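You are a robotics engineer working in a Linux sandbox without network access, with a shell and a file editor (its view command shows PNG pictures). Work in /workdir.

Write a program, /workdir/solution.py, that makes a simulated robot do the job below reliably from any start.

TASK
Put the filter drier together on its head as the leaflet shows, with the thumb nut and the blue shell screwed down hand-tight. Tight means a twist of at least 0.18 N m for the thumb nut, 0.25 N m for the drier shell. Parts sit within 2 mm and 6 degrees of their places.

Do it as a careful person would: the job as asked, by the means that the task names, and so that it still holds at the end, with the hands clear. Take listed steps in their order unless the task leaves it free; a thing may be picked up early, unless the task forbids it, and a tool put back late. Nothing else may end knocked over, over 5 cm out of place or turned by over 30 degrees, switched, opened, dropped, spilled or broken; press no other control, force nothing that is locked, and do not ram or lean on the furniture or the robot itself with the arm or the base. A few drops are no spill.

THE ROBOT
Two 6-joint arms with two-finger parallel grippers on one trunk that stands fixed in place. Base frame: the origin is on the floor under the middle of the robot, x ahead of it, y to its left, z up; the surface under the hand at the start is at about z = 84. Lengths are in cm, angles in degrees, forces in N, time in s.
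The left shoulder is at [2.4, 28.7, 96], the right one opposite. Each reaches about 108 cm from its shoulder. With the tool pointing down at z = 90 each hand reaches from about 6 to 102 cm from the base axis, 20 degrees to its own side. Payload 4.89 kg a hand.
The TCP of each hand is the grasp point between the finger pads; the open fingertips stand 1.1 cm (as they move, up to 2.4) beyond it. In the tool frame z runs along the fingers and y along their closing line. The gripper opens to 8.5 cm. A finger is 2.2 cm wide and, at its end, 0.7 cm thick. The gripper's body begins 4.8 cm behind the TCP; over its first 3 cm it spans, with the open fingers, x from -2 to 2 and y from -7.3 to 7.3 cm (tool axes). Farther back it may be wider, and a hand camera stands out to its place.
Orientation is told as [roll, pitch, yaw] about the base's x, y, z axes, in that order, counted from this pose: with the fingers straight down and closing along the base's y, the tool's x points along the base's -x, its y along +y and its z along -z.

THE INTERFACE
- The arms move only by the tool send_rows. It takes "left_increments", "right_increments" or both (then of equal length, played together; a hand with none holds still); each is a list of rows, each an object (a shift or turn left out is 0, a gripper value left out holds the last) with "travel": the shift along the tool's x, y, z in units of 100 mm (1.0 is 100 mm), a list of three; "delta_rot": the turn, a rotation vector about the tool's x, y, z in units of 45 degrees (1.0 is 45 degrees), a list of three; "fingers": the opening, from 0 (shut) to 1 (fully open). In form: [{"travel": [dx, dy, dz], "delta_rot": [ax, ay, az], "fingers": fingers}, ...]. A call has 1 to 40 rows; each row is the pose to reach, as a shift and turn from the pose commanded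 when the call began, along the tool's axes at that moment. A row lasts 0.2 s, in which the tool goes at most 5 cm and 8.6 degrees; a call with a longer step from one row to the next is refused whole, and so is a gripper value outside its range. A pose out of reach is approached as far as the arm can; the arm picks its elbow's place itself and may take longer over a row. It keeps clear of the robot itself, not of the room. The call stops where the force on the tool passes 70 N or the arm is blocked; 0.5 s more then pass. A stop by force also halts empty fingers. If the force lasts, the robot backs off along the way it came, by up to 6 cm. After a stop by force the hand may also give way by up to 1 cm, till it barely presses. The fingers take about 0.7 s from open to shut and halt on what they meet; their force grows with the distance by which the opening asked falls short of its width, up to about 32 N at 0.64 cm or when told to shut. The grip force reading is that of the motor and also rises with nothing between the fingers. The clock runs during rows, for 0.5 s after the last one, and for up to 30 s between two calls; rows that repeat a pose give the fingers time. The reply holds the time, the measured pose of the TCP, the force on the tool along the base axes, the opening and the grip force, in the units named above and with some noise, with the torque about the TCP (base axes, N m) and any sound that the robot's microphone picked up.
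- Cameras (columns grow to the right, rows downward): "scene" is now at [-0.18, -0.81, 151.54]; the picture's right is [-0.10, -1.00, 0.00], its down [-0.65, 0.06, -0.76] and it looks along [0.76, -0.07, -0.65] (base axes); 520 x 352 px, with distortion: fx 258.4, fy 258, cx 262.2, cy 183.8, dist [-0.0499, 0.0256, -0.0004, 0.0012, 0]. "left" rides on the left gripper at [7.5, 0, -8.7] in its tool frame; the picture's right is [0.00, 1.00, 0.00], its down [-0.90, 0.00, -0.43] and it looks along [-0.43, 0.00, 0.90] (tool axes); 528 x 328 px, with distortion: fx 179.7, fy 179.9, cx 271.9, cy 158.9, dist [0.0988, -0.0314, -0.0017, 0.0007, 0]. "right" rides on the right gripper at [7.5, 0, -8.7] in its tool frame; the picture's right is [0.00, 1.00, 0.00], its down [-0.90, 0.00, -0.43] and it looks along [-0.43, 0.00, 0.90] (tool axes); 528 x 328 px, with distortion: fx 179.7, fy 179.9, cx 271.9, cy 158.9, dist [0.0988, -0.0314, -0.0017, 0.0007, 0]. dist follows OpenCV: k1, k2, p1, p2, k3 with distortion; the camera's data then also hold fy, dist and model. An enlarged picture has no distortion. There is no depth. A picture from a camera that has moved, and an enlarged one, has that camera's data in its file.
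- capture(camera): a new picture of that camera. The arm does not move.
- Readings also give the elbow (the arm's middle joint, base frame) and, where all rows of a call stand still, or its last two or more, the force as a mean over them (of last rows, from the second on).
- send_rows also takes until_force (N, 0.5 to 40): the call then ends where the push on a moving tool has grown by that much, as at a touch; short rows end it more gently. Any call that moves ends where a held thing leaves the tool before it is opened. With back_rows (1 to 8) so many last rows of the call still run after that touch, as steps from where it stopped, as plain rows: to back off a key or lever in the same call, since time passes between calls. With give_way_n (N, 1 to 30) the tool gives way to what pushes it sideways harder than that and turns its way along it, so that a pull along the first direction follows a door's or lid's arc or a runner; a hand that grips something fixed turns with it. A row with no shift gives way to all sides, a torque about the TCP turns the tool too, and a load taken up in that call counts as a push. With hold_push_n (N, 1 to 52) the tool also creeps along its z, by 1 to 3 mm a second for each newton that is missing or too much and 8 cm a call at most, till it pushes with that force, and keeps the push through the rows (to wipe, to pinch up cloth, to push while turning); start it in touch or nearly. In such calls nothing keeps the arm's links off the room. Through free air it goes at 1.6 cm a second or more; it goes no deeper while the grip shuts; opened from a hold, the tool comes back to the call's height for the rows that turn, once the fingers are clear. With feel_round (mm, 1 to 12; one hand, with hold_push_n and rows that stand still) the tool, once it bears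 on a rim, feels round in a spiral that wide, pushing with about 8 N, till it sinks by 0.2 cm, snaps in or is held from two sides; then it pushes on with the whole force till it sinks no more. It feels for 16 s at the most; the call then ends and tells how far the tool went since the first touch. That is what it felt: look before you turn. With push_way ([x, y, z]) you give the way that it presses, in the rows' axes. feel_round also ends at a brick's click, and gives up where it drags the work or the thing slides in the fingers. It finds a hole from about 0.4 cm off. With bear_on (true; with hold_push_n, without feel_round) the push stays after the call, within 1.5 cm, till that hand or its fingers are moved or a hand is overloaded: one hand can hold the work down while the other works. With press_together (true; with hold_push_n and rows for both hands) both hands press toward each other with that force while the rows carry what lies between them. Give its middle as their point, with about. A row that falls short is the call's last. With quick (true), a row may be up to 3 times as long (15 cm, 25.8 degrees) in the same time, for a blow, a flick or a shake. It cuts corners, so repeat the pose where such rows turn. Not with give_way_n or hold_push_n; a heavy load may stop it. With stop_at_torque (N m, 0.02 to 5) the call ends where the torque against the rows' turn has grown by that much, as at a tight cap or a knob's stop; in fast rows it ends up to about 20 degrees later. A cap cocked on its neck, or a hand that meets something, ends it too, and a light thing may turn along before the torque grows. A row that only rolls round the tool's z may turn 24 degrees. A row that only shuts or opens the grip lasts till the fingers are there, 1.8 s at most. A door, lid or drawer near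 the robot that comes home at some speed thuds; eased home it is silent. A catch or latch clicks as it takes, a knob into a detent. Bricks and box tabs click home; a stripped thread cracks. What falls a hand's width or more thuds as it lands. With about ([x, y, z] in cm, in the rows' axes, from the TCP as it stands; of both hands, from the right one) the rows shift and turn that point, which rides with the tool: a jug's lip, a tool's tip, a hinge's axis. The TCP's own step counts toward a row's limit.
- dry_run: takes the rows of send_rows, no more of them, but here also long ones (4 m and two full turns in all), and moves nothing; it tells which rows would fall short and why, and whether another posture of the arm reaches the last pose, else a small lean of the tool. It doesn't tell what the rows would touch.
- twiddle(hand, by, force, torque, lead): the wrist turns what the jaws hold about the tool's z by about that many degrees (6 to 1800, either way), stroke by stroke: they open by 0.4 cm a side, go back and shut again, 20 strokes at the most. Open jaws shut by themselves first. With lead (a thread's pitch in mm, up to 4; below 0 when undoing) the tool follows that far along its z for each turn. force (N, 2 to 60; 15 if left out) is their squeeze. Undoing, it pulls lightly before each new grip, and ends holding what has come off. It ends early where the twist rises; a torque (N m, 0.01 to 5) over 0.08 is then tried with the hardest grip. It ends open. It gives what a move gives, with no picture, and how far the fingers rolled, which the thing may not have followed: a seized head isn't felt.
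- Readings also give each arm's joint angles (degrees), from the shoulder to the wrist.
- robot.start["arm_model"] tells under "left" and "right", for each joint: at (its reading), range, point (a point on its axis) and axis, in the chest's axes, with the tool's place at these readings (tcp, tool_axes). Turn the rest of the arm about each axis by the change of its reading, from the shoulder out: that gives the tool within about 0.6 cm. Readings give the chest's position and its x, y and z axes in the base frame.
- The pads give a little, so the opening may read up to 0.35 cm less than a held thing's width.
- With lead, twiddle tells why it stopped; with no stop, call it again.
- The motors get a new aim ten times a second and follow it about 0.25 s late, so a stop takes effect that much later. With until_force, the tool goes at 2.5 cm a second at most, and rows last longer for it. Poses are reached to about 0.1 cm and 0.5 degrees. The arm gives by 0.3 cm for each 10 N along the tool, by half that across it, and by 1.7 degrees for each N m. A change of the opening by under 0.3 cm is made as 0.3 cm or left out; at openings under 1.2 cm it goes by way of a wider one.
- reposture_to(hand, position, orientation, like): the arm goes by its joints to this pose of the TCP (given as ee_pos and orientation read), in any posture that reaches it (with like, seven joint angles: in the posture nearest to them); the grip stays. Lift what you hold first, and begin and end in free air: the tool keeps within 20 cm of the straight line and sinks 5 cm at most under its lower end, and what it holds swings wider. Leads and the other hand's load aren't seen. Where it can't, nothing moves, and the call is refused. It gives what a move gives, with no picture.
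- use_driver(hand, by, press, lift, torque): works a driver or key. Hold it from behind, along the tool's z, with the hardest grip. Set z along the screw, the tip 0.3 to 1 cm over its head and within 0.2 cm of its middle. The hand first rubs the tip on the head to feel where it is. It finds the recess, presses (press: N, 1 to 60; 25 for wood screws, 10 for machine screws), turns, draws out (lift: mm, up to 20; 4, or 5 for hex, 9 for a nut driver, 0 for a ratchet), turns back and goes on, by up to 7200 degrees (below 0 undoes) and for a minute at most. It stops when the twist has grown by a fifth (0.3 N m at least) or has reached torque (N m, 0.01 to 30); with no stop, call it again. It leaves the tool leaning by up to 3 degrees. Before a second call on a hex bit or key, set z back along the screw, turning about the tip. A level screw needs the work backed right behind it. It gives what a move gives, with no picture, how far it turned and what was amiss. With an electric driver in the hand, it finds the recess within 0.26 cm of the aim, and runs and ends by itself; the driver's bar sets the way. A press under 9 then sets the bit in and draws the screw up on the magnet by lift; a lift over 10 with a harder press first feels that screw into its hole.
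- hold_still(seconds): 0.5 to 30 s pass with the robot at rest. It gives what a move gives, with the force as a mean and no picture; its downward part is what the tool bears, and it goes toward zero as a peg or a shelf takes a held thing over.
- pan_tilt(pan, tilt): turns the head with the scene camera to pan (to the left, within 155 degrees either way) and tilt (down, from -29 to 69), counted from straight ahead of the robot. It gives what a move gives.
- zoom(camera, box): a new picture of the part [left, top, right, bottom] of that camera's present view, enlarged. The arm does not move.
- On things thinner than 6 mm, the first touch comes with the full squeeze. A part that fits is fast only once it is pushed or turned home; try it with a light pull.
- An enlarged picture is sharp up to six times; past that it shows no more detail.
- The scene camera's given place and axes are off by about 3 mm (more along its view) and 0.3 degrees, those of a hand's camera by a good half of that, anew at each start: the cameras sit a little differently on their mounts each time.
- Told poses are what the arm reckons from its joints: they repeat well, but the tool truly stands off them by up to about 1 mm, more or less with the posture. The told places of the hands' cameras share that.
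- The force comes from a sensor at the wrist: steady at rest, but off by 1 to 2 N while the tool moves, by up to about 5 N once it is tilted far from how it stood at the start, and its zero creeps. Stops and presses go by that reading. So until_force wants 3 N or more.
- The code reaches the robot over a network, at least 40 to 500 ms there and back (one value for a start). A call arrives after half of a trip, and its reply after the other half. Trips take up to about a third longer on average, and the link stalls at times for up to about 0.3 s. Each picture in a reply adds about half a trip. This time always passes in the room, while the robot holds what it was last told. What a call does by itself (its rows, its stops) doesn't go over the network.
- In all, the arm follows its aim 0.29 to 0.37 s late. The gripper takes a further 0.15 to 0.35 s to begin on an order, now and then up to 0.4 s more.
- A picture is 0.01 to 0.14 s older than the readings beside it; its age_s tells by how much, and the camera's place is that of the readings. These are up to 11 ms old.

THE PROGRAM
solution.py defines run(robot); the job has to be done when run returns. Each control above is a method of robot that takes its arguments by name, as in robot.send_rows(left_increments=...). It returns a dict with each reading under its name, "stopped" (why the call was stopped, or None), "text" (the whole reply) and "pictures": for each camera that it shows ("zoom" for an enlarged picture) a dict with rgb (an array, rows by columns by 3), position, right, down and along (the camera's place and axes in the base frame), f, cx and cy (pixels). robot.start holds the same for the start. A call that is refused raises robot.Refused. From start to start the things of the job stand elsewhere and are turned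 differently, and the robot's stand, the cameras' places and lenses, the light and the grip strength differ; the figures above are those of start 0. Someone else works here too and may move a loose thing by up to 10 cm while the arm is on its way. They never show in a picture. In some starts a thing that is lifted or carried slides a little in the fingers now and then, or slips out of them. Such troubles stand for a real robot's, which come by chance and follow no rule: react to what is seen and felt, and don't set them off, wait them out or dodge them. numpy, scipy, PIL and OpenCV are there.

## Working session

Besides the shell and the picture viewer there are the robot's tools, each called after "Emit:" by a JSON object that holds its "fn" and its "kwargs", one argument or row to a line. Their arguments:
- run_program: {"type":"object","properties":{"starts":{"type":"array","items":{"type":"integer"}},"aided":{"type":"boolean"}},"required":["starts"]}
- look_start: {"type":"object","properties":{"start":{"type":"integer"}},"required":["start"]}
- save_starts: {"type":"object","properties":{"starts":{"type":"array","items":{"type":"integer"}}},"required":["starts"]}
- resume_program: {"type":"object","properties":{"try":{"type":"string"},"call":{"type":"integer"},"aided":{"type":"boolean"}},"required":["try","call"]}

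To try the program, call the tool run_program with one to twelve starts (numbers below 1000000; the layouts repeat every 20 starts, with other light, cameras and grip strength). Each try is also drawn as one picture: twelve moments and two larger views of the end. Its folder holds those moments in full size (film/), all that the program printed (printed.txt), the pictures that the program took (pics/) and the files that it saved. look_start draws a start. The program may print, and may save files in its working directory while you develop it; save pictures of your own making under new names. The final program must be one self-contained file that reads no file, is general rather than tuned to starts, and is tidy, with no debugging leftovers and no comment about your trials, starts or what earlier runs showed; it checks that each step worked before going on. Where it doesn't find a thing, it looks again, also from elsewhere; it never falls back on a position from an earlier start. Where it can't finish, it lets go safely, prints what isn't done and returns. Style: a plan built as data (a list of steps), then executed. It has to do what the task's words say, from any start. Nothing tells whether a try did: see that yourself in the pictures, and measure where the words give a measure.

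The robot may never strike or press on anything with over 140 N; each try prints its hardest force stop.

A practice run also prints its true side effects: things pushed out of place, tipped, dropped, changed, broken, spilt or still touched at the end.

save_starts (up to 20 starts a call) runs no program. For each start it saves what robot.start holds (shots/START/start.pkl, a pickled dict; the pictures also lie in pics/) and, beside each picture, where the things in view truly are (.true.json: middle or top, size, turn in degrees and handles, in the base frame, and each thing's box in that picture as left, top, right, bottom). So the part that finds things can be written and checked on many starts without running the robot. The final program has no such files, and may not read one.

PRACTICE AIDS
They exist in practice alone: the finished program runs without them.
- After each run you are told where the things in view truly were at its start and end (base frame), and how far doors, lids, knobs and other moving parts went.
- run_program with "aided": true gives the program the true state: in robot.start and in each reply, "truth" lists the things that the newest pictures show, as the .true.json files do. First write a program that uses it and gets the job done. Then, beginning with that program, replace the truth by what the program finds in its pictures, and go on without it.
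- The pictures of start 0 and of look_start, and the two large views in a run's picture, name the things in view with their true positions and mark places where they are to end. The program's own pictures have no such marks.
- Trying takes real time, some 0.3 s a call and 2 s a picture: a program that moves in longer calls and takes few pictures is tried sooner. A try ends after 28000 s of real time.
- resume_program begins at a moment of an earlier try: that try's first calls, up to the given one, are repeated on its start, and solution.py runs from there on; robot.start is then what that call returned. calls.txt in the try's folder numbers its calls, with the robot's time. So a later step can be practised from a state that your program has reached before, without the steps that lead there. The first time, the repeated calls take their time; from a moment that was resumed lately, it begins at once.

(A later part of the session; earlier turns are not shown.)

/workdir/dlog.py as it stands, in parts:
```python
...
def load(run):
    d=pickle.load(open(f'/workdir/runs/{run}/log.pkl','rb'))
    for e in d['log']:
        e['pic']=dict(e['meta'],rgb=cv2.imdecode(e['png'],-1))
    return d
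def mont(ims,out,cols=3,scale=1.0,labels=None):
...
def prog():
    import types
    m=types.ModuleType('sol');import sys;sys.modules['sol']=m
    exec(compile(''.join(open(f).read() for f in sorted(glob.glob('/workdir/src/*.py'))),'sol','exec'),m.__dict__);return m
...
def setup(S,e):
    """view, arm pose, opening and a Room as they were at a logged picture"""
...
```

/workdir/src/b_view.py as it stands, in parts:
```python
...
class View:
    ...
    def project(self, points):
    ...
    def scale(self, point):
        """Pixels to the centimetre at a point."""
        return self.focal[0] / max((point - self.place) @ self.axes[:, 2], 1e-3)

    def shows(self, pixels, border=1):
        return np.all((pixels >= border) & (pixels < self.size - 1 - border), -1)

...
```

Emit:
{"fn": "run_program", "kwargs": {
  "starts": [13,0,4,7,10,2],
  "aided": true
}}

```text
start 13: the program ran to its end; ended at 1133 s after 407 calls; force stops 0; side effects: none; picture: runs/023_start13/film.png
truly, at the start (base frame, cm): sealing ring middle [56.0, 16.0, 85.7], turned -90.0 degrees; strainer middle [64.4, 17.7, 84.6], turned 164.0 degrees; desiccant core middle [49.9, 23.7, 87.0], turned 69.0 degrees; thumb nut middle [75.2, -0.5, 84.7], turned 15.0 degrees; drier shell middle [59.9, -12.9, 86.9], turned -19.0 degrees; vice jaw middle [46.0, 41.0, 91.0], slid to 0.0 (shut 0.0, open 8.0); vice screw bar middle [38.5, 41.0, 88.6], turned to 0.0 degrees (shut 0.0, open 200.0)
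truly, at the end (base frame, cm): sealing ring middle [65.0, 2.0, 87.8], turned 65.0 degrees; strainer middle [65.0, 2.0, 89.6], turned 176.0 degrees; desiccant core middle [65.0, 2.0, 93.2], turned -129.0 degrees; thumb nut middle [65.0, 2.0, 96.8], turned -123.0 degrees; drier shell middle [65.0, 2.0, 93.4], turned -149.0 degrees; vice jaw middle [46.0, 41.0, 91.0], slid to 0.0 (shut 0.0, open 8.0); vice screw bar middle [38.5, 41.0, 88.6], turned to 0.0 degrees (shut 0.0, open 200.0)
truly, parts that move: vice jaw slides from 0 (shut) to 80 (open) mm: 0 at the start, 0 to 0 on the way, 0 at the end; vice screw bar turns from 0 (shut) to 200 (open) degrees: 0 at the start, 0 to 0 on the way, 0 at the end; left carton flap turns from 0 (shut) to 190 (open) degrees: 100 at the start, 100 to 100 on the way, 100 at the end; back carton flap turns from 0 (shut) to 190 (open) degrees: 104 at the start, 104 to 104 on the way, 104 at the end; front carton flap turns from 0 (shut) to 190 (open) degrees: 98 at the start, 98 to 98 on the way, 98 at the end
put the sealing ring on: the sealing ring slipped out of the fingers
put the sealing ring on: the sealing ring was put down, to be taken anew
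put the strainer on: the strainer slipped out of the fingers
put the desiccant core on: the desiccant core slipped out of the fingers
put the thumb nut on: the thumb nut slipped out of the fingers
The thumb nut is down and has borne 0.27 N m.
put the shell on: the drier shell slipped out of the fingers
The drier shell is down and has borne 0.38 N m.
The filter drier is assembled and tight.

start 0: the program ran to its end; ended at 740 s after 347 calls; force stops 0; side effects: fd core on the floor; fd shell on the floor; picture: runs/023_start0/film.png
truly, at the start (base frame, cm): sealing ring middle [66.7, 0.8, 85.7], turned -87.0 degrees; strainer middle [85.0, 1.5, 84.6], turned -39.0 degrees; desiccant core middle [82.1, 15.4, 87.0], turned -147.0 degrees; thumb nut middle [73.8, 0.4, 84.7], turned -122.0 degrees; drier shell middle [61.8, -19.7, 86.9], turned -116.0 degrees; vice jaw middle [56.0, 26.0, 91.0], slid to 0.0 (shut 0.0, open 8.0); vice screw bar middle [48.5, 26.0, 88.6], turned to 0.0 degrees (shut 0.0, open 200.0); left carton flap middle [91.3, -52.5, 108.1], turned to 100.0 degrees (shut 0.0, open 190.0)
truly, at the end (base frame, cm): sealing ring middle [75.0, -13.0, 87.8], turned 84.0 degrees; strainer middle [75.0, -13.0, 89.6], turned 102.0 degrees; desiccant core middle [97.2, -41.2, 2.1], turned 117.0 degrees; thumb nut middle [73.8, 0.4, 84.7], turned -122.0 degrees; drier shell middle [22.8, -15.6, 2.9], turned 133.0 degrees; vice screw bar middle [48.5, 26.0, 88.6], turned to 0.0 degrees (shut 0.0, open 200.0); vice jaw middle [56.0, 26.0, 91.0], slid to 0.0 (shut 0.0, open 8.0)
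truly, parts that move: vice jaw slides from 0 (shut) to 80 (open) mm: 0 at the start, 0 to 0 on the way, 0 at the end; vice screw bar turns from 0 (shut) to 200 (open) degrees: 0 at the start, 0 to 0 on the way, 0 at the end; left carton flap turns from 0 (shut) to 190 (open) degrees: 100 at the start, 100 to 100 on the way, 100 at the end; back carton flap turns from 0 (shut) to 190 (open) degrees: 104 at the start, 104 to 104 on the way, 104 at the end
put the sealing ring on: the sealing ring slipped out of the fingers
put the sealing ring on: the sealing ring was put down, to be taken anew
put the strainer on: the strainer slipped out of the fingers
put the desiccant core on: the desiccant core slipped out of the fingers
put the desiccant core on: no hand can take the desiccant core where it lies
put the desiccant core on: no hand can take the desiccant core where it lies
put the desiccant core on: no hand can take the desiccant core where it lies
put the desiccant core on: no hand can take the desiccant core where it lies
put the desiccant core on: no hand can take the desiccant core where it lies
put the desiccant core on: no hand can take the desiccant core where it lies
put the desiccant core on: no hand can take the desiccant core where it lies
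put the desiccant core on: no hand can take the desiccant core where it lies
put the desiccant core on: no hand can take the desiccant core where it lies
Not done: put the desiccant core on; put the thumb nut on; screw the thumb nut down; put the shell on; screw the shell down; take the hands clear

start 4: the program ran to its end; ended at 648 s after 298 calls; force stops 0; side effects: none; picture: runs/023_start4/film.png
truly, at the start (base frame, cm): sealing ring middle [55.9, 5.8, 85.7], turned -93.0 degrees; strainer middle [52.3, -15.8, 84.6], turned 82.0 degrees; desiccant core middle [57.3, 16.7, 87.0], turned 136.0 degrees; thumb nut middle [54.4, -9.6, 84.7], turned 116.0 degrees; drier shell middle [76.9, 1.3, 86.9], turned 141.0 degrees; vice jaw middle [46.0, 31.0, 91.0], slid to 0.0 (shut 0.0, open 8.0); vice screw bar middle [38.5, 31.0, 88.6], turned to 0.0 degrees (shut 0.0, open 200.0); left carton flap middle [81.3, -47.5, 108.1], turned to 100.0 degrees (shut 0.0, open 190.0)
truly, at the end (base frame, cm): sealing ring middle [66.2, -8.9, 88.4], turned -63.0 degrees; strainer middle [52.3, -15.8, 84.6], turned 82.0 degrees; desiccant core middle [57.3, 16.7, 87.0], turned 136.0 degrees; thumb nut middle [54.4, -9.6, 84.7], turned 116.0 degrees; drier shell middle [76.9, 1.3, 86.9], turned 141.0 degrees; vice jaw middle [46.0, 31.0, 91.0], slid to 0.0 (shut 0.0, open 8.0); vice screw bar middle [38.5, 31.0, 88.6], turned to 0.0 degrees (shut 0.0, open 200.0)
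truly, parts that move: vice jaw slides from 0 (shut) to 80 (open) mm: 0 at the start, 0 to 0 on the way, 0 at the end; vice screw bar turns from 0 (shut) to 200 (open) degrees: 0 at the start, 0 to 0 on the way, 0 at the end; left carton flap turns from 0 (shut) to 190 (open) degrees: 100 at the start, 100 to 100 on the way, 100 at the end; back carton flap turns from 0 (shut) to 190 (open) degrees: 104 at the start, 104 to 104 on the way, 104 at the end; front carton flap turns from 0 (shut) to 190 (open) degrees: 98 at the start, 98 to 98 on the way, 98 at the end
put the sealing ring on: the sealing ring slipped out of the fingers
put the sealing ring on: the sealing ring is nowhere to be seen
put the sealing ring on: the sealing ring is nowhere to be seen
put the sealing ring on: the sealing ring is nowhere to be seen
put the sealing ring on: the sealing ring is nowhere to be seen
put the sealing ring on: the sealing ring is nowhere to be seen
put the sealing ring on: the sealing ring is nowhere to be seen
put the sealing ring on: the sealing ring is nowhere to be seen
put the sealing ring on: the sealing ring is nowhere to be seen
put the sealing ring on: the sealing ring is nowhere to be seen
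Not done: put the sealing ring on; put the strainer on; put the desiccant core on; put the thumb nut on; screw the thumb nut down; put the shell on; screw the shell down; take the hands clear

start 7: the program ran to its end; ended at 695 s after 319 calls; force stops 0; side effects: none; picture: runs/023_start7/film.png
truly, at the start (base frame, cm): sealing ring middle [60.2, 16.3, 85.7], turned -89.0 degrees; strainer middle [75.0, 25.1, 84.6], turned 11.0 degrees; desiccant core middle [57.2, 2.2, 87.0], turned -94.0 degrees; thumb nut middle [69.1, 11.3, 84.7], turned -122.0 degrees; drier shell middle [58.8, -8.7, 86.9], turned -104.0 degrees; vice jaw middle [51.0, 41.0, 91.0], slid to 0.0 (shut 0.0, open 8.0); vice screw bar middle [43.5, 41.0, 88.6], turned to 0.0 degrees (shut 0.0, open 200.0)
truly, at the end (base frame, cm): sealing ring middle [70.2, 3.5, 88.6], turned -109.0 degrees; strainer middle [75.0, 25.1, 84.6], turned 11.0 degrees; desiccant core middle [57.2, 2.2, 87.0], turned -94.0 degrees; thumb nut middle [69.1, 11.3, 84.7], turned -122.0 degrees; drier shell middle [58.8, -8.7, 86.9], turned -104.0 degrees; vice screw bar middle [43.5, 41.0, 88.6], turned to 0.0 degrees (shut 0.0, open 200.0); vice jaw middle [51.0, 41.0, 91.0], slid to 0.0 (shut 0.0, open 8.0)
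truly, parts that move: vice jaw slides from 0 (shut) to 80 (open) mm: 0 at the start, 0 to 0 on the way, 0 at the end; vice screw bar turns from 0 (shut) to 200 (open) degrees: 0 at the start, 0 to 0 on the way, 0 at the end; left carton flap turns from 0 (shut) to 190 (open) degrees: 100 at the start, 100 to 100 on the way, 100 at the end; back carton flap turns from 0 (shut) to 190 (open) degrees: 104 at the start, 104 to 104 on the way, 104 at the end; front carton flap turns from 0 (shut) to 190 (open) degrees: 98 at the start, 98 to 98 on the way, 98 at the end
put the sealing ring on: the sealing ring slipped out of the fingers
put the sealing ring on: the sealing ring is not where it was seen
put the sealing ring on: the sealing ring is not where it was seen
put the sealing ring on: the sealing ring is nowhere to be seen
put the sealing ring on: the sealing ring is nowhere to be seen
put the sealing ring on: the sealing ring is nowhere to be seen
put the sealing ring on: the sealing ring is nowhere to be seen
put the sealing ring on: the sealing ring is nowhere to be seen
put the sealing ring on: the sealing ring is nowhere to be seen
put the sealing ring on: the sealing ring is nowhere to be seen
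Not done: put the sealing ring on; put the strainer on; put the desiccant core on; put the thumb nut on; screw the thumb nut down; put the shell on; screw the shell down; take the hands clear

start 10: the program ran to its end; ended at 637 s after 300 calls; force stops 0; side effects: none; picture: runs/023_start10/film.png
truly, at the start (base frame, cm): sealing ring middle [51.0, 21.0, 85.7], turned -90.0 degrees; strainer middle [65.3, 25.1, 84.6], turned 146.0 degrees; desiccant core middle [47.5, 8.2, 87.0], turned -29.0 degrees; thumb nut middle [61.3, 17.1, 84.7], turned -61.0 degrees; drier shell middle [73.2, 12.9, 86.9], turned -133.0 degrees; vice jaw middle [41.0, 46.0, 91.0], slid to 0.0 (shut 0.0, open 8.0); vice screw bar middle [33.5, 46.0, 88.6], turned to 0.0 degrees (shut 0.0, open 200.0)
truly, at the end (base frame, cm): sealing ring middle [52.3, 4.3, 86.9], turned 180.0 degrees; strainer middle [65.3, 25.1, 84.6], turned 146.0 degrees; desiccant core middle [47.5, 8.2, 87.0], turned -29.0 degrees; thumb nut middle [61.3, 17.1, 84.7], turned -61.0 degrees; drier shell middle [73.2, 12.9, 86.9], turned -133.0 degrees; vice jaw middle [41.0, 46.0, 91.0], slid to 0.0 (shut 0.0, open 8.0); vice screw bar middle [33.5, 46.0, 88.6], turned to 0.0 degrees (shut 0.0, open 200.0)
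truly, parts that move: vice jaw slides from 0 (shut) to 80 (open) mm: 0 at the start, 0 to 0 on the way, 0 at the end; vice screw bar turns from 0 (shut) to 200 (open) degrees: 0 at the start, 0 to 0 on the way, 0 at the end; left carton flap turns from 0 (shut) to 190 (open) degrees: 100 at the start, 100 to 100 on the way, 100 at the end; back carton flap turns from 0 (shut) to 190 (open) degrees: 104 at the start, 104 to 104 on the way, 104 at the end
put the sealing ring on: the sealing ring slipped out of the fingers
put the sealing ring on: the sealing ring is nowhere to be seen
put the sealing ring on: the sealing ring is nowhere to be seen
put the sealing ring on: the sealing ring is nowhere to be seen
put the sealing ring on: the sealing ring is nowhere to be seen
put the sealing ring on: the sealing ring is nowhere to be seen
put the sealing ring on: the sealing ring is nowhere to be seen
put the sealing ring on: the sealing ring is nowhere to be seen
put the sealing ring on: the sealing ring is nowhere to be seen
put the sealing ring on: the sealing ring is nowhere to be seen
Not done: put the sealing ring on; put the strainer on; put the desiccant core on; put the thumb nut on; screw the thumb nut down; put the shell on; screw the shell down; take the hands clear

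start 2: the program ran to its end; ended at 1166 s after 488 calls; force stops 1, the hardest at 70 N; side effects: none; picture: runs/023_start2/film.png
truly, at the start (base frame, cm): sealing ring middle [51.2, 15.5, 85.7], turned -91.0 degrees; strainer middle [53.3, -17.6, 84.6], turned -47.0 degrees; desiccant core middle [47.5, -1.5, 87.0], turned 90.0 degrees; thumb nut middle [61.7, 15.9, 84.7], turned -177.0 degrees; drier shell middle [41.3, 10.0, 86.9], turned -53.0 degrees; left carton flap middle [76.3, -37.5, 108.1], turned to 100.0 degrees (shut 0.0, open 190.0); vice jaw middle [41.0, 41.0, 91.0], slid to 0.0 (shut 0.0, open 8.0); vice screw bar middle [33.5, 41.0, 88.6], turned to 0.0 degrees (shut 0.0, open 200.0); back carton flap middle [93.1, -32.3, 108.1], turned to 104.0 degrees (shut 0.0, open 190.0)
truly, at the end (base frame, cm): sealing ring middle [60.0, 2.0, 87.8], turned -17.0 degrees; strainer middle [60.0, 2.0, 89.6], turned 151.0 degrees; desiccant core middle [60.0, 2.1, 93.2], turned -142.0 degrees; thumb nut middle [60.0, 2.0, 96.9], turned 137.0 degrees; drier shell middle [41.0, 9.8, 86.9], turned -143.0 degrees; vice jaw middle [41.0, 41.0, 91.0], slid to 0.0 (shut 0.0, open 8.0); vice screw bar middle [33.5, 41.0, 88.6], turned to 0.0 degrees (shut 0.0, open 200.0); left carton flap middle [76.3, -37.5, 108.1], turned to 100.0 degrees (shut 0.0, open 190.0)
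truly, parts that move: left carton flap turns from 0 (shut) to 190 (open) degrees: 100 at the start, 100 to 100 on the way, 100 at the end; vice jaw slides from 0 (shut) to 80 (open) mm: 0 at the start, 0 to 0 on the way, 0 at the end; vice screw bar turns from 0 (shut) to 200 (open) degrees: 0 at the start, 0 to 0 on the way, 0 at the end; back carton flap turns from 0 (shut) to 190 (open) degrees: 104 at the start, 104 to 104 on the way, 104 at the end
put the sealing ring on: the sealing ring slipped out of the fingers
put the sealing ring on: the sealing ring was put down, to be taken anew
put the strainer on: the strainer slipped out of the fingers
put the desiccant core on: the desiccant core slipped out of the fingers
put the thumb nut on: the thumb nut slipped out of the fingers
put the thumb nut on: the thumb nut slipped out of the fingers
put the thumb nut on: the thumb nut slipped out of the fingers
put the thumb nut on: the thumb nut slipped out of the fingers
put the thumb nut on: the thumb nut slipped out of the fingers
screw the thumb nut down: the turning was stopped: the grip shut on nothing
screw the thumb nut down: the turning was stopped: the force on the tool passed its limit at 70 N (the readings are from after the stop); the commanded pose is now the measured one
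screw the thumb nut down: the turning was stopped: the grip shut on nothing
Not done: screw the thumb nut down; put the shell on; screw the shell down; take the hands clear
```

```bash
cd /workdir; grep -h "== DROP" runs/023_*/detail.txt | cut -c1-150; echo; grep -v "pick_out\|: done" runs/023_start2/detail.txt | sed -n '/DROP thumb/,$p' | cut -c1-170 | head -70
```

```text
== DROP sealing ring [65.68 -0.82 96.43] [ 0. -0.  1.] head [ 74.93 -12.94  84.  ]
== DROP strainer [ 75.14 -12.9  100.51] [-0.  0.  1.] head [ 74.93 -12.94  84.  ]
== DROP desiccant core [ 73.77 -12.94 105.32] [-0.  0.  1.] head [ 74.93 -12.94  84.  ]
== DROP sealing ring [52.58 15.17 99.14] [-0.  0.  1.] head [59.94  6.96 84.  ]
== DROP sealing ring [56.92 12.25 97.64] [-0.    0.01  1.  ] head [64.96  2.13 84.  ]
== DROP strainer [63.97 12.68 95.88] [-0.02  0.    1.  ] head [64.96  2.13 84.  ]
== DROP desiccant core [ 57.52  12.17 100.64] [0. 0. 1.] head [64.96  2.13 84.  ]
== DROP thumb nut [ 64.76   2.29 100.42] [-0.  0.  1.] head [64.96  2.13 84.  ]
== DROP drier shell [ 54.1  -13.2  104.84] [ 0.96 -0.28  0.08] head [64.96  2.13 84.  ]
== DROP sealing ring [ 57.39   1.39 104.72] [-0.  0.  1.] head [60.05  1.98 84.  ]
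== DROP strainer [ 59.12   1.34 102.81] [-0. -0.  1.] head [60.05  1.98 84.  ]
== DROP desiccant core [ 56.35   0.75 103.3 ] [-0. -0.  1.] head [60.05  1.98 84.  ]
== DROP thumb nut [60.77 16.09 91.05] [ 0. -0.  1.] head [60.05  1.98 84.  ]
== DROP sealing ring [ 63.78  -8.13 102.52] [-0.  0.  1.] head [65.05 -7.98 84.01]
== DROP sealing ring [ 69.59   2.03 100.9 ] [ 0. -0.  1.] head [69.96  2.07 84.  ]

== DROP thumb nut [60.77 16.09 91.05] [ 0. -0.  1.] head [60.05  1.98 84.  ]
270-294 t=662 put_on nut !! the thumb nut slipped out of the fingers
295-310 t=696 find nut: [62.08 17.95 84.65] tilt 0 az 0 sc 0.88 | err [-0.12 -0.05  0.05] tilt 180 yaw 116.0
310-315 t=712 measure_freely nut: [62.27 18.02 84.65] tilt 0 az 0 sc 0.71 | err [0.07 0.02 0.05] tilt 180 yaw 116.0
315-315 t=712 plan_grasp nut: right tilt 0 cost 0.0
318-319 t=732 look_at r nut: [62.17 17.89 84.65] tilt 0 az 0 sc 0.65 | err [-0.03 -0.11  0.05] tilt 180 yaw 116.0
327-328 t=746 look_in_hand r: [62.25 17.92 88.63] tilt 0 az 75 sc 0.59 | err [ 0.05 -0.08  0.03] tilt 180 yaw 116.0 open 2.59
      [329 t=749] send_rows: stopped in row 6 (right hand): the held thing left the tool; the commanded  heard: thud
295-329 t=749 put_on nut !! the thumb nut slipped out of the fingers
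330-341 t=772 find nut: [61.8  14.35 84.65] tilt 0 az 0 sc 0.86 | err [-0.4  -3.65 -3.95] tilt 180 yaw 116.0
341-346 t=787 measure_freely nut: [61.86 14.39 84.25] tilt 1 az 102 sc 0.67 | err [-0.34 -3.61 -4.35] tilt 180 yaw 116.0
346-346 t=787 plan_grasp nut: right tilt 1 cost 0.0
350-351 t=808 look_at r nut: [61.86 14.28 84.25] tilt 1 az 102 sc 0.69 | err [-0.34 -3.72 -4.35] tilt 180 yaw 116.0
359-360 t=823 look_in_hand r: [62.4  14.55 87.38] tilt 5 az 40 sc 0.72 | err [ 0.5   0.35 -1.12] tilt 180 yaw 114.0 open 2.56
      [361 t=826] send_rows: stopped in row 7 (right hand): the held thing left the tool; the commanded  heard: thud
330-361 t=826 put_on nut !! the thumb nut slipped out of the fingers
362-370 t=834 find nut: [60.02 12.3  84.65] tilt 0 az 0 sc 0.86 | err [ 0.02 -0.1  -0.05] tilt 0 yaw 160.0
370-375 t=856 measure_freely nut: [60.05 12.44 84.65] tilt 0 az 0 sc 0.83 | err [ 0.05  0.04 -0.05] tilt 0 yaw 160.0
375-375 t=856 plan_grasp nut: left tilt 0 cost 0.0
377-378 t=867 look_at l nut: [60.08 12.43 84.65] tilt 0 az 0 sc 0.82 | err [ 0.08  0.03 -0.05] tilt 0 yaw 160.0
386-387 t=881 look_in_hand l: [60.14 12.48 88.67] tilt 1 az -162 sc 0.75 | err [ 0.04 -0.02 -0.03] tilt 0 yaw 160.0 open 2.59
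      [388 t=884] send_rows: stopped in row 5 (left hand): the held thing left the tool; the commanded p
362-388 t=884 put_on nut !! the thumb nut slipped out of the fingers
389-397 t=890 find nut: [53.56  9.76 84.65] tilt 0 az 0 sc 0.74 | err [ 0.06 -0.04  0.05] tilt 180 yaw 66.0
397-403 t=916 measure_freely nut: [53.5   9.85 84.64] tilt 0 az 0 sc 0.72 | err [0.   0.05 0.04] tilt 180 yaw 66.0
403-403 t=916 plan_grasp nut: left tilt 0 cost 0.0
405-406 t=926 look_at l nut: [53.51  9.9  84.64] tilt 0 az 0 sc 0.66 | err [0.01 0.1  0.04] tilt 180 yaw 66.0
412-413 t=937 look_in_hand l: [53.67  9.45 87.85] tilt 4 az -74 sc 0.69 | err [ 0.17 -0.35 -0.75] tilt 180 yaw 67.0 open 2.56
      [414 t=941] send_rows: stopped in row 7 (left hand): the held thing left the tool; the commanded p heard: thud
389-414 t=941 put_on nut !! the thumb nut slipped out of the fingers
415-423 t=947 find nut: [54.13  8.83 84.65] tilt 0 az 0 sc 0.73 | err [ 0.63 -0.97 -3.95] tilt 180 yaw 67.0
423-428 t=972 measure_freely nut: [54.1   8.89 84.65] tilt 0 az 0 sc 0.68 | err [ 0.6  -0.91 -3.95] tilt 180 yaw 67.0
428-428 t=972 plan_grasp nut: right tilt 15 cost 0.5
431-432 t=990 look_at r nut: [54.14  8.82 84.65] tilt 0 az 0 sc 0.80 | err [ 0.64 -0.98 -3.95] tilt 180 yaw 67.0
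440-441 t=1004 look_in_hand r: [54.17  8.81 88.64] tilt 0 az 76 sc 0.59 | err [ 0.07 -0.09  0.04] tilt 180 yaw 78.0 open 2.59
442-443 t=1010 look_in_hand r: [ 60.19   1.82 100.37] tilt 0 az 56 sc 0.57 | err [-0.01 -0.08  0.07] tilt 179 yaw -5.0 open 2.56
      [447 t=1017] send_rows: stopped in row 7 (right hand): the force on the tool changed by as much as 
446-451 t=1023 sink r: True z 97.48 end 97.60 xy [-0.03 -0.01] F [ 0.5 -0.3  0.5] M [-0.29  0.05  0.05]
453-456 t=1031 inspect nut: [60.02  1.91 96.47] tilt 0 az -57 sc 0.84 | err [ 0.02 -0.09 -0.43] tilt 180 yaw -4.0
      [465 t=1062] twiddle: the grip shut on nothing fingers rolled: 38.0 strokes: 1
456-465 t=1062 screw_down nut !! the turning was stopped: the grip shut on nothing
      [466 t=1064] send_rows: stopped in row 5 (right hand): the held thing left the tool; the commanded 
      [476 t=1095] twiddle: the force on the tool passed its limit at 70 N (the readings are from after stops so far: 1, the hardest at 70 N fingers rolled: 151.0 strokes
466-476 t=1095 screw_down nut !! the turning was stopped: the force on the tool passed its limit at 70 N (the readings are from after the stop); the commanded pose is now
      [486 t=1160] twiddle: the grip shut on nothing stops so far: 1, the hardest at 70 N fingers rolled: 402.0 strokes: 4
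477-486 t=1160 screw_down nut !! the turning was stopped: the grip shut on nothing
      [487 t=1161] send_rows: stopped in row 6 (right hand): the held thing left the tool; the commanded  stops so far: 1, the hardest at 70 N
calls 488 cpu 244
```

```bash
cd /workdir && grep -v "pick_out\|: done" runs/023_start0/detail.txt | sed -n '/DROP desic/,$p' | cut -c1-170 | head -16; python3 - <<'EOF'
import sys; sys.path.insert(0,'/workdir')
from dlog import *
import glob
ims=[];lab=[]
for f in sorted(glob.glob('/workdir/runs/023_start0/film/*.png'))[4:10]: ims.append(cv2.imread(f)[...,::-1]);lab.append(f.split('/')[-1])
mont(ims,'a.png',3,.8,lab)
EOF
```

```text
== DROP desiccant core [ 73.77 -12.94 105.32] [-0.  0.  1.] head [ 74.93 -12.94  84.  ]
      [226 t=457] send_rows:  heard: thud
      [228 t=460] send_rows:  heard: thud, thud, thud, thud
206-228 t=460 put_on core !! the desiccant core slipped out of the fingers
228-236 t=465 find core: [70.64 -9.83 86.08] tilt 90 az 89 sc 0.66 | err [-26.36  30.97  83.98] tilt 90 yaw 117.0
236-241 t=486 measure_freely core: [ 72.06 -10.07  84.62] tilt 75 az 91 sc 0.72 | err [-25.14  31.13  82.52] tilt 90 yaw 117.0
241-241 t=486 plan_grasp core !! no hand can take the desiccant core where it lies
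242-250 t=497 find core: [70.64 -9.82 86.08] tilt 90 az 89 sc 0.66 | err [-26.56  31.38  83.98] tilt 90 yaw 117.0
250-254 t=517 measure_freely core: [ 72.07 -10.18  84.6 ] tilt 78 az 91 sc 0.73 | err [-25.13  31.02  82.5 ] tilt 90 yaw 117.0
254-254 t=517 plan_grasp core !! no hand can take the desiccant core where it lies
255-263 t=528 find core: [70.64 -9.83 86.08] tilt 90 az 89 sc 0.66 | err [-26.56  31.37  83.98] tilt 90 yaw 117.0
263-267 t=548 measure_freely core: [ 72.05 -10.13  84.79] tilt 75 az 91 sc 0.69 | err [-25.15  31.07  82.69] tilt 90 yaw 117.0
267-267 t=548 plan_grasp core !! no hand can take the desiccant core where it lies
268-276 t=559 find core: [70.64 -9.83 86.08] tilt 90 az 89 sc 0.66 | err [-26.56  31.37  83.98] tilt 90 yaw 117.0
276-280 t=578 measure_freely core: [ 71.66 -10.29  85.18] tilt 77 az 91 sc 0.65 | err [-25.54  30.91  83.08] tilt 90 yaw 117.0
280-280 t=578 plan_grasp core !! no hand can take the desiccant core where it lies
```

View /workdir/v/a.png

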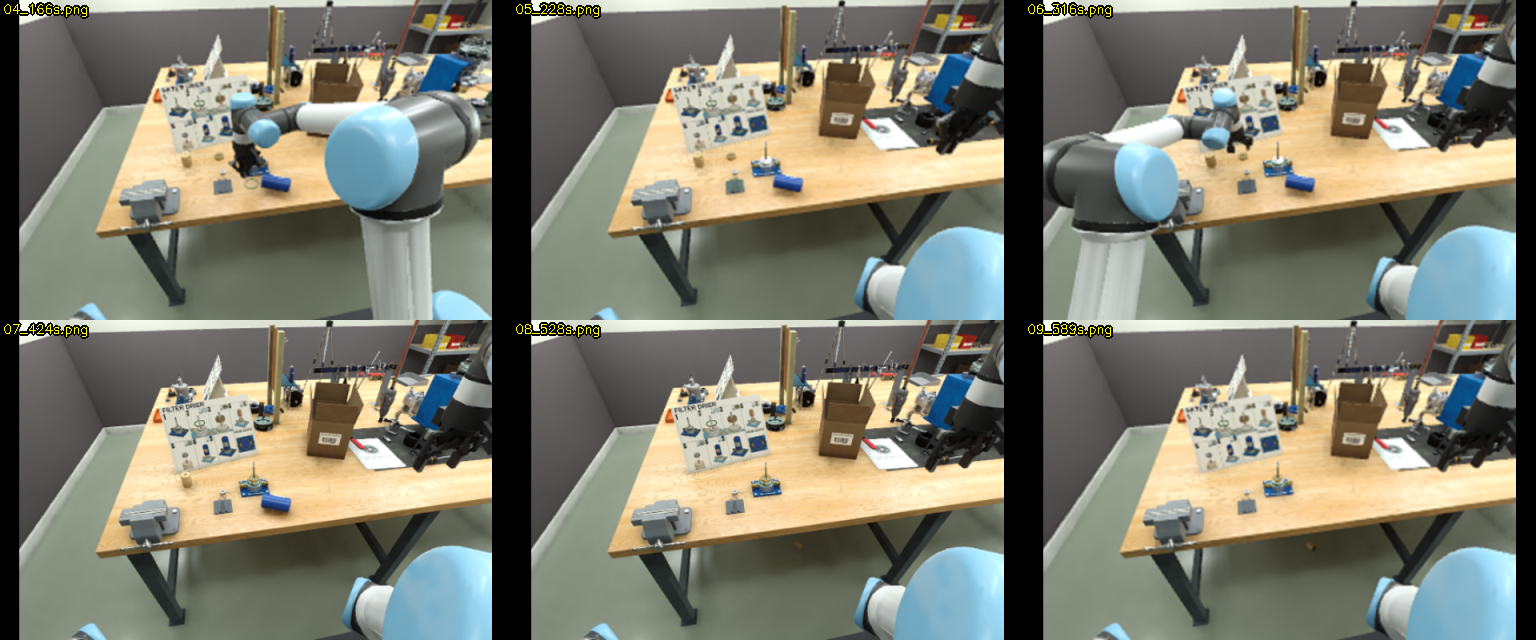

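```bash
cd /workdir && grep -c "tilt 1[678][0-9] yaw" runs/0[12]*/detail.txt | grep -v ":0"; grep -h "tilt 1[678][0-9] yaw" runs/0[12]*/detail.txt | grep -v " nut" | grep "inspect\|look_at" | cut -c1-150; cat > t_a.py <<'EOF'
from dlog import *
S=prog();d=load('023_start2');ims=[];lab=[]
for e in d['log']:
    if e['n'] in (313,315,319,328,346,372,375,378,387,441,443,456) or ('nut' in e['tag'] and 'measure' in e['tag'] and e['n']<380):
        t=e['truth']['thumb nut'];v,pose,room,bl=setup(S,e);c=v.project(np.array(t['centre']) if 'thumb nut' in e['fresh'] else e['spots']['thumb nut'][0]);r=2.6*v.scale(np.array(t['centre']))
        im=cv2.getRectSubPix(e['pic']['rgb'],(int(2*r),int(2*r)),(float(c[0]),float(c[1])));ims.append(cv2.resize(im,(260,260),interpolation=cv2.INTER_CUBIC));lab.append(f"{e['n']} {t['tilt']} {t['centre'][2]}")
mont(ims,'a.png',5,1,lab)
EOF
python3 t_a.py
```

```text
runs/023_start0/detail.txt:20
runs/023_start13/detail.txt:2
runs/023_start2/detail.txt:36
81-82 t=166 look_at r ring: [ 65.68 -10.31  84.18] tilt 0 az 0 sc 0.88 | err [-0.02  0.19 -0.02] tilt 180 yaw 86.0
112-113 t=234 look_at r ring: [66.01  1.09 85.69] tilt 0 az 0 sc 0.88 | err [-0.09  0.09 -0.01] tilt 180 yaw 87.0
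130-133 t=271 inspect ring: [ 75.06 -12.83  88.23] tilt 15 az 68 sc 0.70 | err [ 0.06  0.17 -0.27] tilt 166 yaw 84.0
141-144 t=293 inspect ring: [ 74.97 -12.79  87.73] tilt 1 az -80 sc 0.65 | err [-0.03  0.21 -0.07] tilt 180 yaw 84.0
183-184 t=381 look_at r strainer: [ 92.58 -14.65  84.6 ] tilt 0 az 0 sc 0.77 | err [-0.12  0.15 -0.  ] tilt 180 yaw 102.0
203-206 t=419 inspect strainer: [ 74.91 -12.85  89.6 ] tilt 0 az 17 sc 0.81 | err [-0.09  0.15  0.  ] tilt 180 yaw 102.0
253-256 t=579 inspect core: [64.87  2.17 93.36] tilt 0 az -169 sc 0.80 | err [-0.13  0.17  0.16] tilt 180 yaw -129.0
110-111 t=254 look_at r ring: [51.42 15.77 85.69] tilt 0 az 0 sc 0.85 | err [ 0.02 -0.13 -0.01] tilt 180 yaw -32.0
128-131 t=295 inspect ring: [60.14  2.   88.2 ] tilt 14 az 81 sc 0.74 | err [ 0.14  0.   -0.3 ] tilt 166 yaw -17.0
139-142 t=319 inspect ring: [60.06  1.99 87.73] tilt 1 az -12 sc 0.73 | err [ 0.06 -0.01 -0.07] tilt 180 yaw -17.0
205-208 t=474 inspect strainer: [60.07  1.97 89.61] tilt 0 az 0 sc 0.82 | err [ 0.07 -0.03  0.01] tilt 180 yaw 153.0
```

View /workdir/v/a.png

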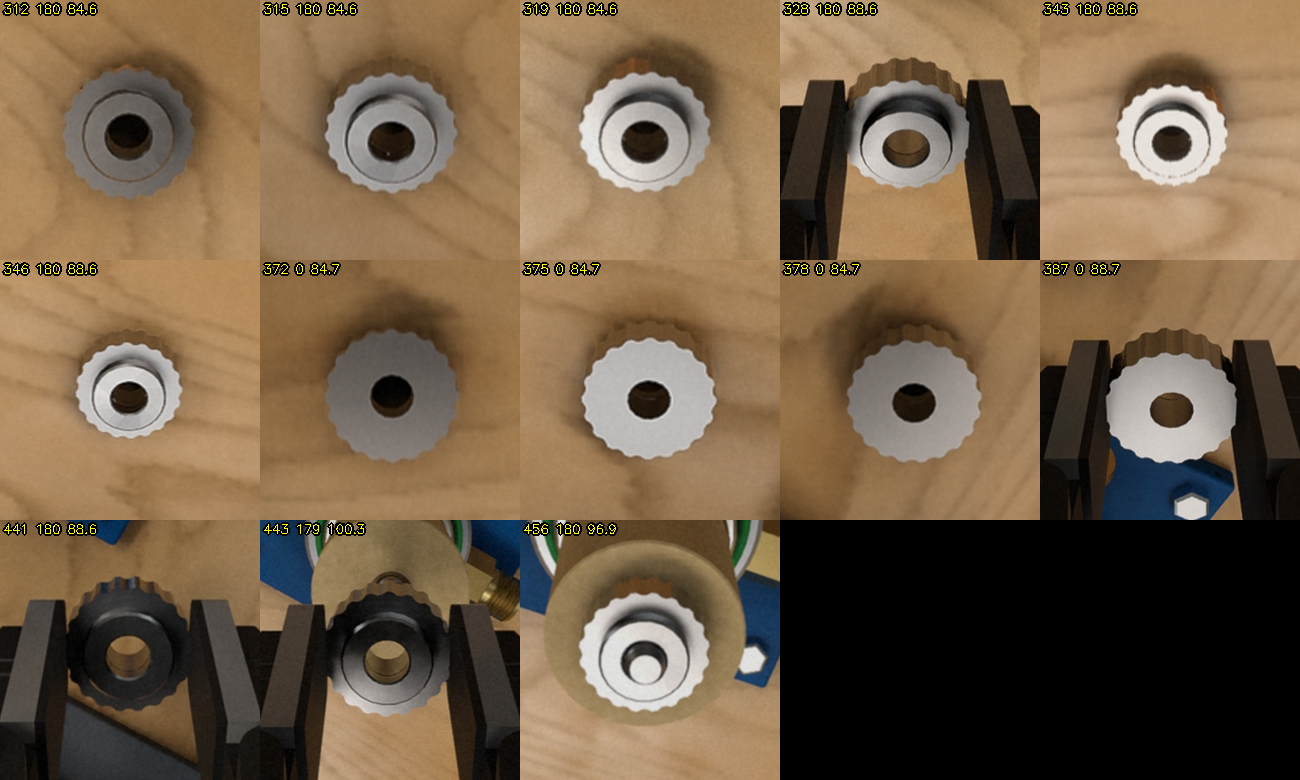

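```bash
cd /workdir && cat > t_a.py <<'EOF'
from dlog import *
S=prog();ims=[];lab=[]
for run,name,R in (('023_start0','strainer',3.2),('023_start2','strainer',3.2),('023_start13','desiccant core',4.6)):
  d=load(run);k=0
  for e in d['log']:
    if e['cam']!='scene' and name.split()[-1] in e['tag'] and name in e['fresh'] and any(w in e['tag'] for w in('measure','look_at','inspect')):
        t=e['truth'][name];v,pose,room,bl=setup(S,e);c=v.project(np.array(t['centre']));r=R*v.scale(np.array(t['centre']))
        im=cv2.getRectSubPix(e['pic']['rgb'],(int(2*r),int(2*r)),(float(c[0]),float(c[1])));ims.append(cv2.resize(im,(260,260),interpolation=cv2.INTER_CUBIC));lab.append(f"{e['n']} {t['tilt']} {t['centre'][2]}");k+=1
        if k==5: break
mont(ims,'a.png',5,1,lab)
EOF
python3 t_a.py
```

```text
(no output)
```

View /workdir/v/a.png

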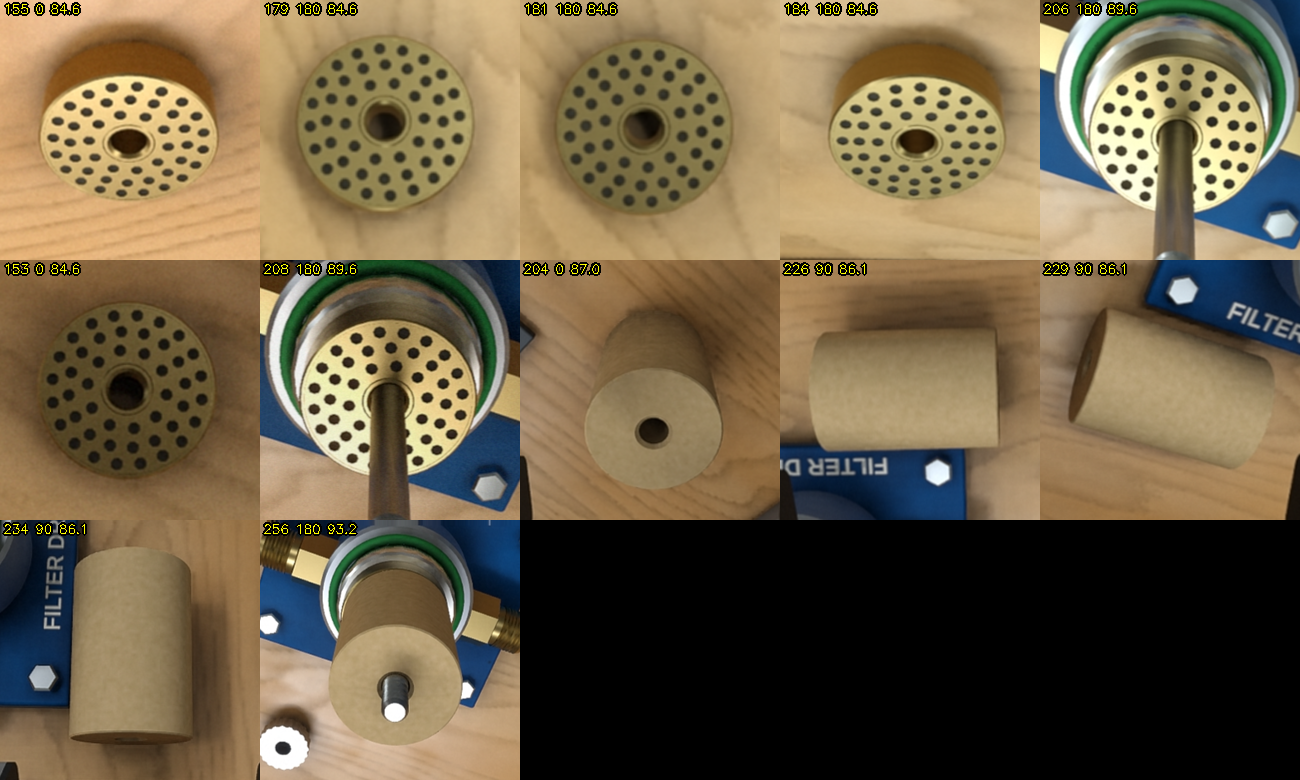

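```bash
cd /workdir; cat > t_a.py <<'EOF'
from dlog import *
S=prog();ims=[];lab=[]
for run in ('023_start4','023_start7','023_start10'):
  d=load(run);k=0;name='sealing ring';t=d['log'][-1]['truth'][name];print(t)
  for e in d['log']:
    if e['n']>64 and e['kind']=='zoom':
        v,pose,room,bl=setup(S,e);c=v.project(np.array(t['centre']));r=5.5*v.scale(np.array(t['centre']))
        if not v.shows(c,int(r*.5)): continue
        im=cv2.getRectSubPix(e['pic']['rgb'],(int(2*r),int(2*r)),(float(c[0]),float(c[1])));ims.append(cv2.resize(im,(260,260),interpolation=cv2.INTER_CUBIC));lab.append(f"{e['n']} {e['cam']} {t['tilt']} {r/5.5:.0f}px");k+=1
        if k==5: break
mont(ims,'a.png',5,1,lab)
EOF
python3 t_a.py
```

```text
{'name': 'sealing ring', 'centre': [66.2, -8.9, 88.4], 'size': [5.8, 5.8, 0.4], 'yaw': -63.0, 'tilt': 39, 'foot_top_z': [85.8, 90.9]}
{'name': 'sealing ring', 'centre': [70.2, 3.5, 88.6], 'size': [5.8, 5.8, 0.4], 'yaw': -109.0, 'tilt': 26, 'foot_top_z': [86.9, 90.3]}
{'name': 'sealing ring', 'centre': [52.3, 4.3, 86.9], 'size': [5.8, 5.8, 0.4], 'yaw': 180.0, 'tilt': 90, 'foot_top_z': [82.9, 90.8]}
```

View /workdir/v/a.png

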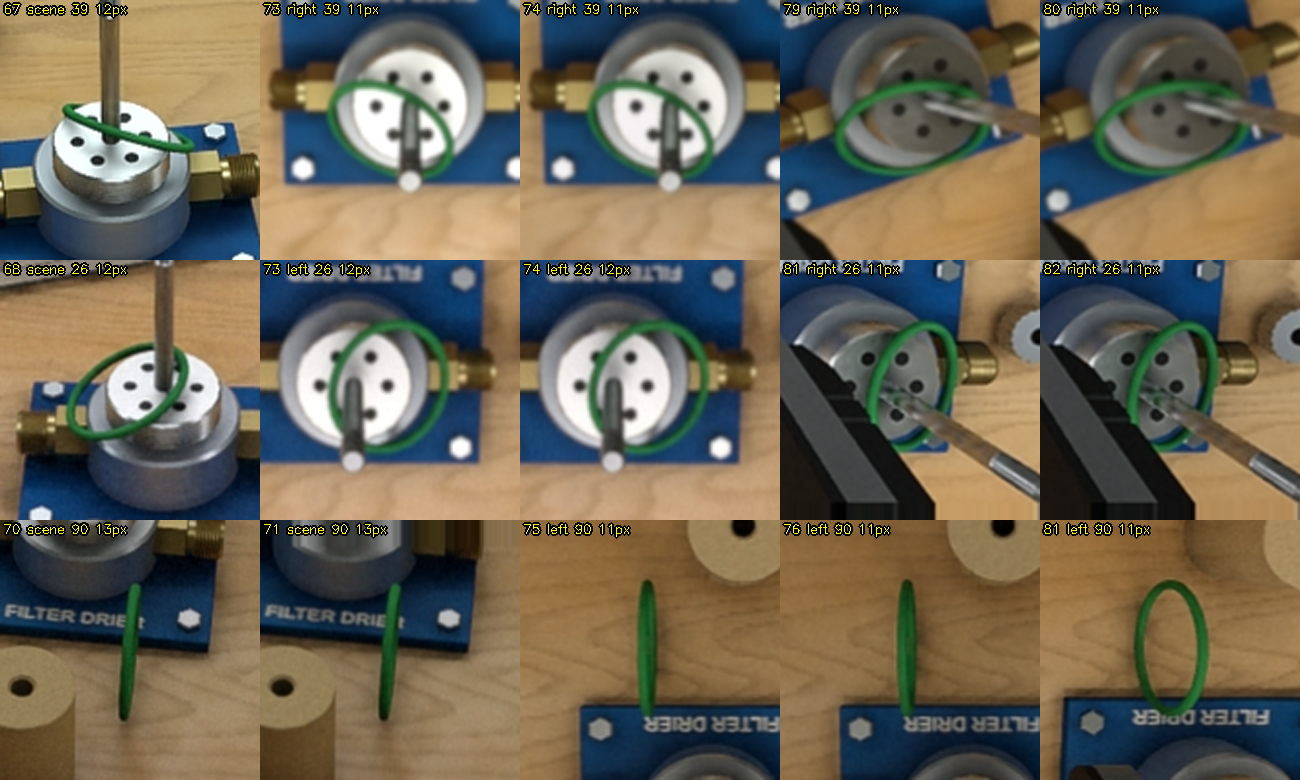

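```bash
cd /workdir && for f in runs/01[5-8]_*/detail.txt; do grep -v "pick_out\|: done" $f | grep -B2 -A1 'slipped' | cut -c1-140 | sed "s|^|${f:5:11} |"; done | head -70
```

```text
015_start11 93-94 t=198 look_at l strainer: [ 65.36 -21.87  84.6 ] tilt 0 az 0 sc 0.88 | err [-0.04  0.03 -0.  ] tilt 0 yaw 154.0
015_start11       [102 t=212] send_rows: stopped in row 6 (left hand): the held thing left the tool; the commanded p
015_start11 91-102 t=212 pick_up strainer !! the strainer slipped out of the fingers
015_start11 103-111 t=222 find strainer: [ 65.25 -21.76  84.6 ] tilt 0 az 0 sc 0.82 | err [-0.05  0.14  0.  ] tilt 0 yaw 147.0
015_start12 166-167 t=393 look_at r nut: [61.98 -5.25 84.65] tilt 0 az 0 sc 0.81 | err [-0.02 -0.05 -0.05] tilt 0 yaw -177.0
015_start12       [174 t=406] send_rows: stopped in row 6 (right hand): the held thing left the tool; the commanded 
015_start12 164-174 t=406 pick_up nut !! the thumb nut slipped out of the fingers
015_start12 175-183 t=415 find nut: [62.02 -5.29 84.65] tilt 0 az 0 sc 0.85 | err [ 0.02 -0.09 -0.05] tilt 0 yaw -175.0
015_start12 --
015_start12 190-191 t=448 look_at r nut: [62.02 -5.32 84.65] tilt 0 az 0 sc 0.81 | err [ 0.02 -0.12 -0.05] tilt 0 yaw -175.0
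015_start12       [197 t=460] send_rows: stopped in row 5 (right hand): the held thing left the tool; the commanded 
015_start12 188-197 t=460 pick_up nut !! the thumb nut slipped out of the fingers
015_start12 198-206 t=468 find nut: [61.98 -5.43 84.65] tilt 0 az 0 sc 0.85 | err [-0.02 -0.03 -0.05] tilt 0 yaw -175.0
015_start3/ 50-51 t=110 look_at r ring: [65.96 10.78 85.7 ] tilt 0 az 0 sc 0.85 | err [-0.04 -0.22 -0.  ] tilt 0 yaw -90.0
015_start3/       [57 t=120] send_rows: stopped in row 3 (right hand): the held thing left the tool; the commanded 
015_start3/ 48-57 t=120 pick_up ring !! the sealing ring slipped out of the fingers
015_start3/ 58-66 t=130 find ring: [65.66 11.03 85.71] tilt 0 az 0 sc 0.90 | err [-0.04  0.03  0.01] tilt 0 yaw -82.0
018_start5/ 123-124 t=224 look_in_hand l: [53.58 -2.76 90.96] tilt 0 az -146 sc 0.84 | err [-0.02 -0.06 -0.04] tilt 0 yaw 19.0 open 4.21
018_start5/       [125 t=226] send_rows: stopped in row 4 (left hand): the held thing left the tool; the commanded p
018_start5/ 104-125 t=226 put_on core !! the desiccant core slipped out of the fingers
018_start5/ 126-134 t=233 find core: [53.24 -2.56 87.  ] tilt 0 az 0 sc 0.74 | err [-0.06 -0.16  0.  ] tilt 0 yaw 27.0
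018_start5/ --
018_start5/ 252-253 t=631 feel_in r: False z 94.35 xy [0.02 0.01]
018_start5/       [254 t=633] send_rows: stopped in row 9 (right hand): the held thing left the tool; the commanded 
018_start5/ 211-254 t=633 put_on shell !! the drier shell slipped out of the fingers
018_start5/ 254-262 t=638 find shell: [59.99  6.91 94.02] tilt 0 az -11 sc 0.81 | err [-0.01 -0.09  0.02] tilt 0 yaw -154.0
```

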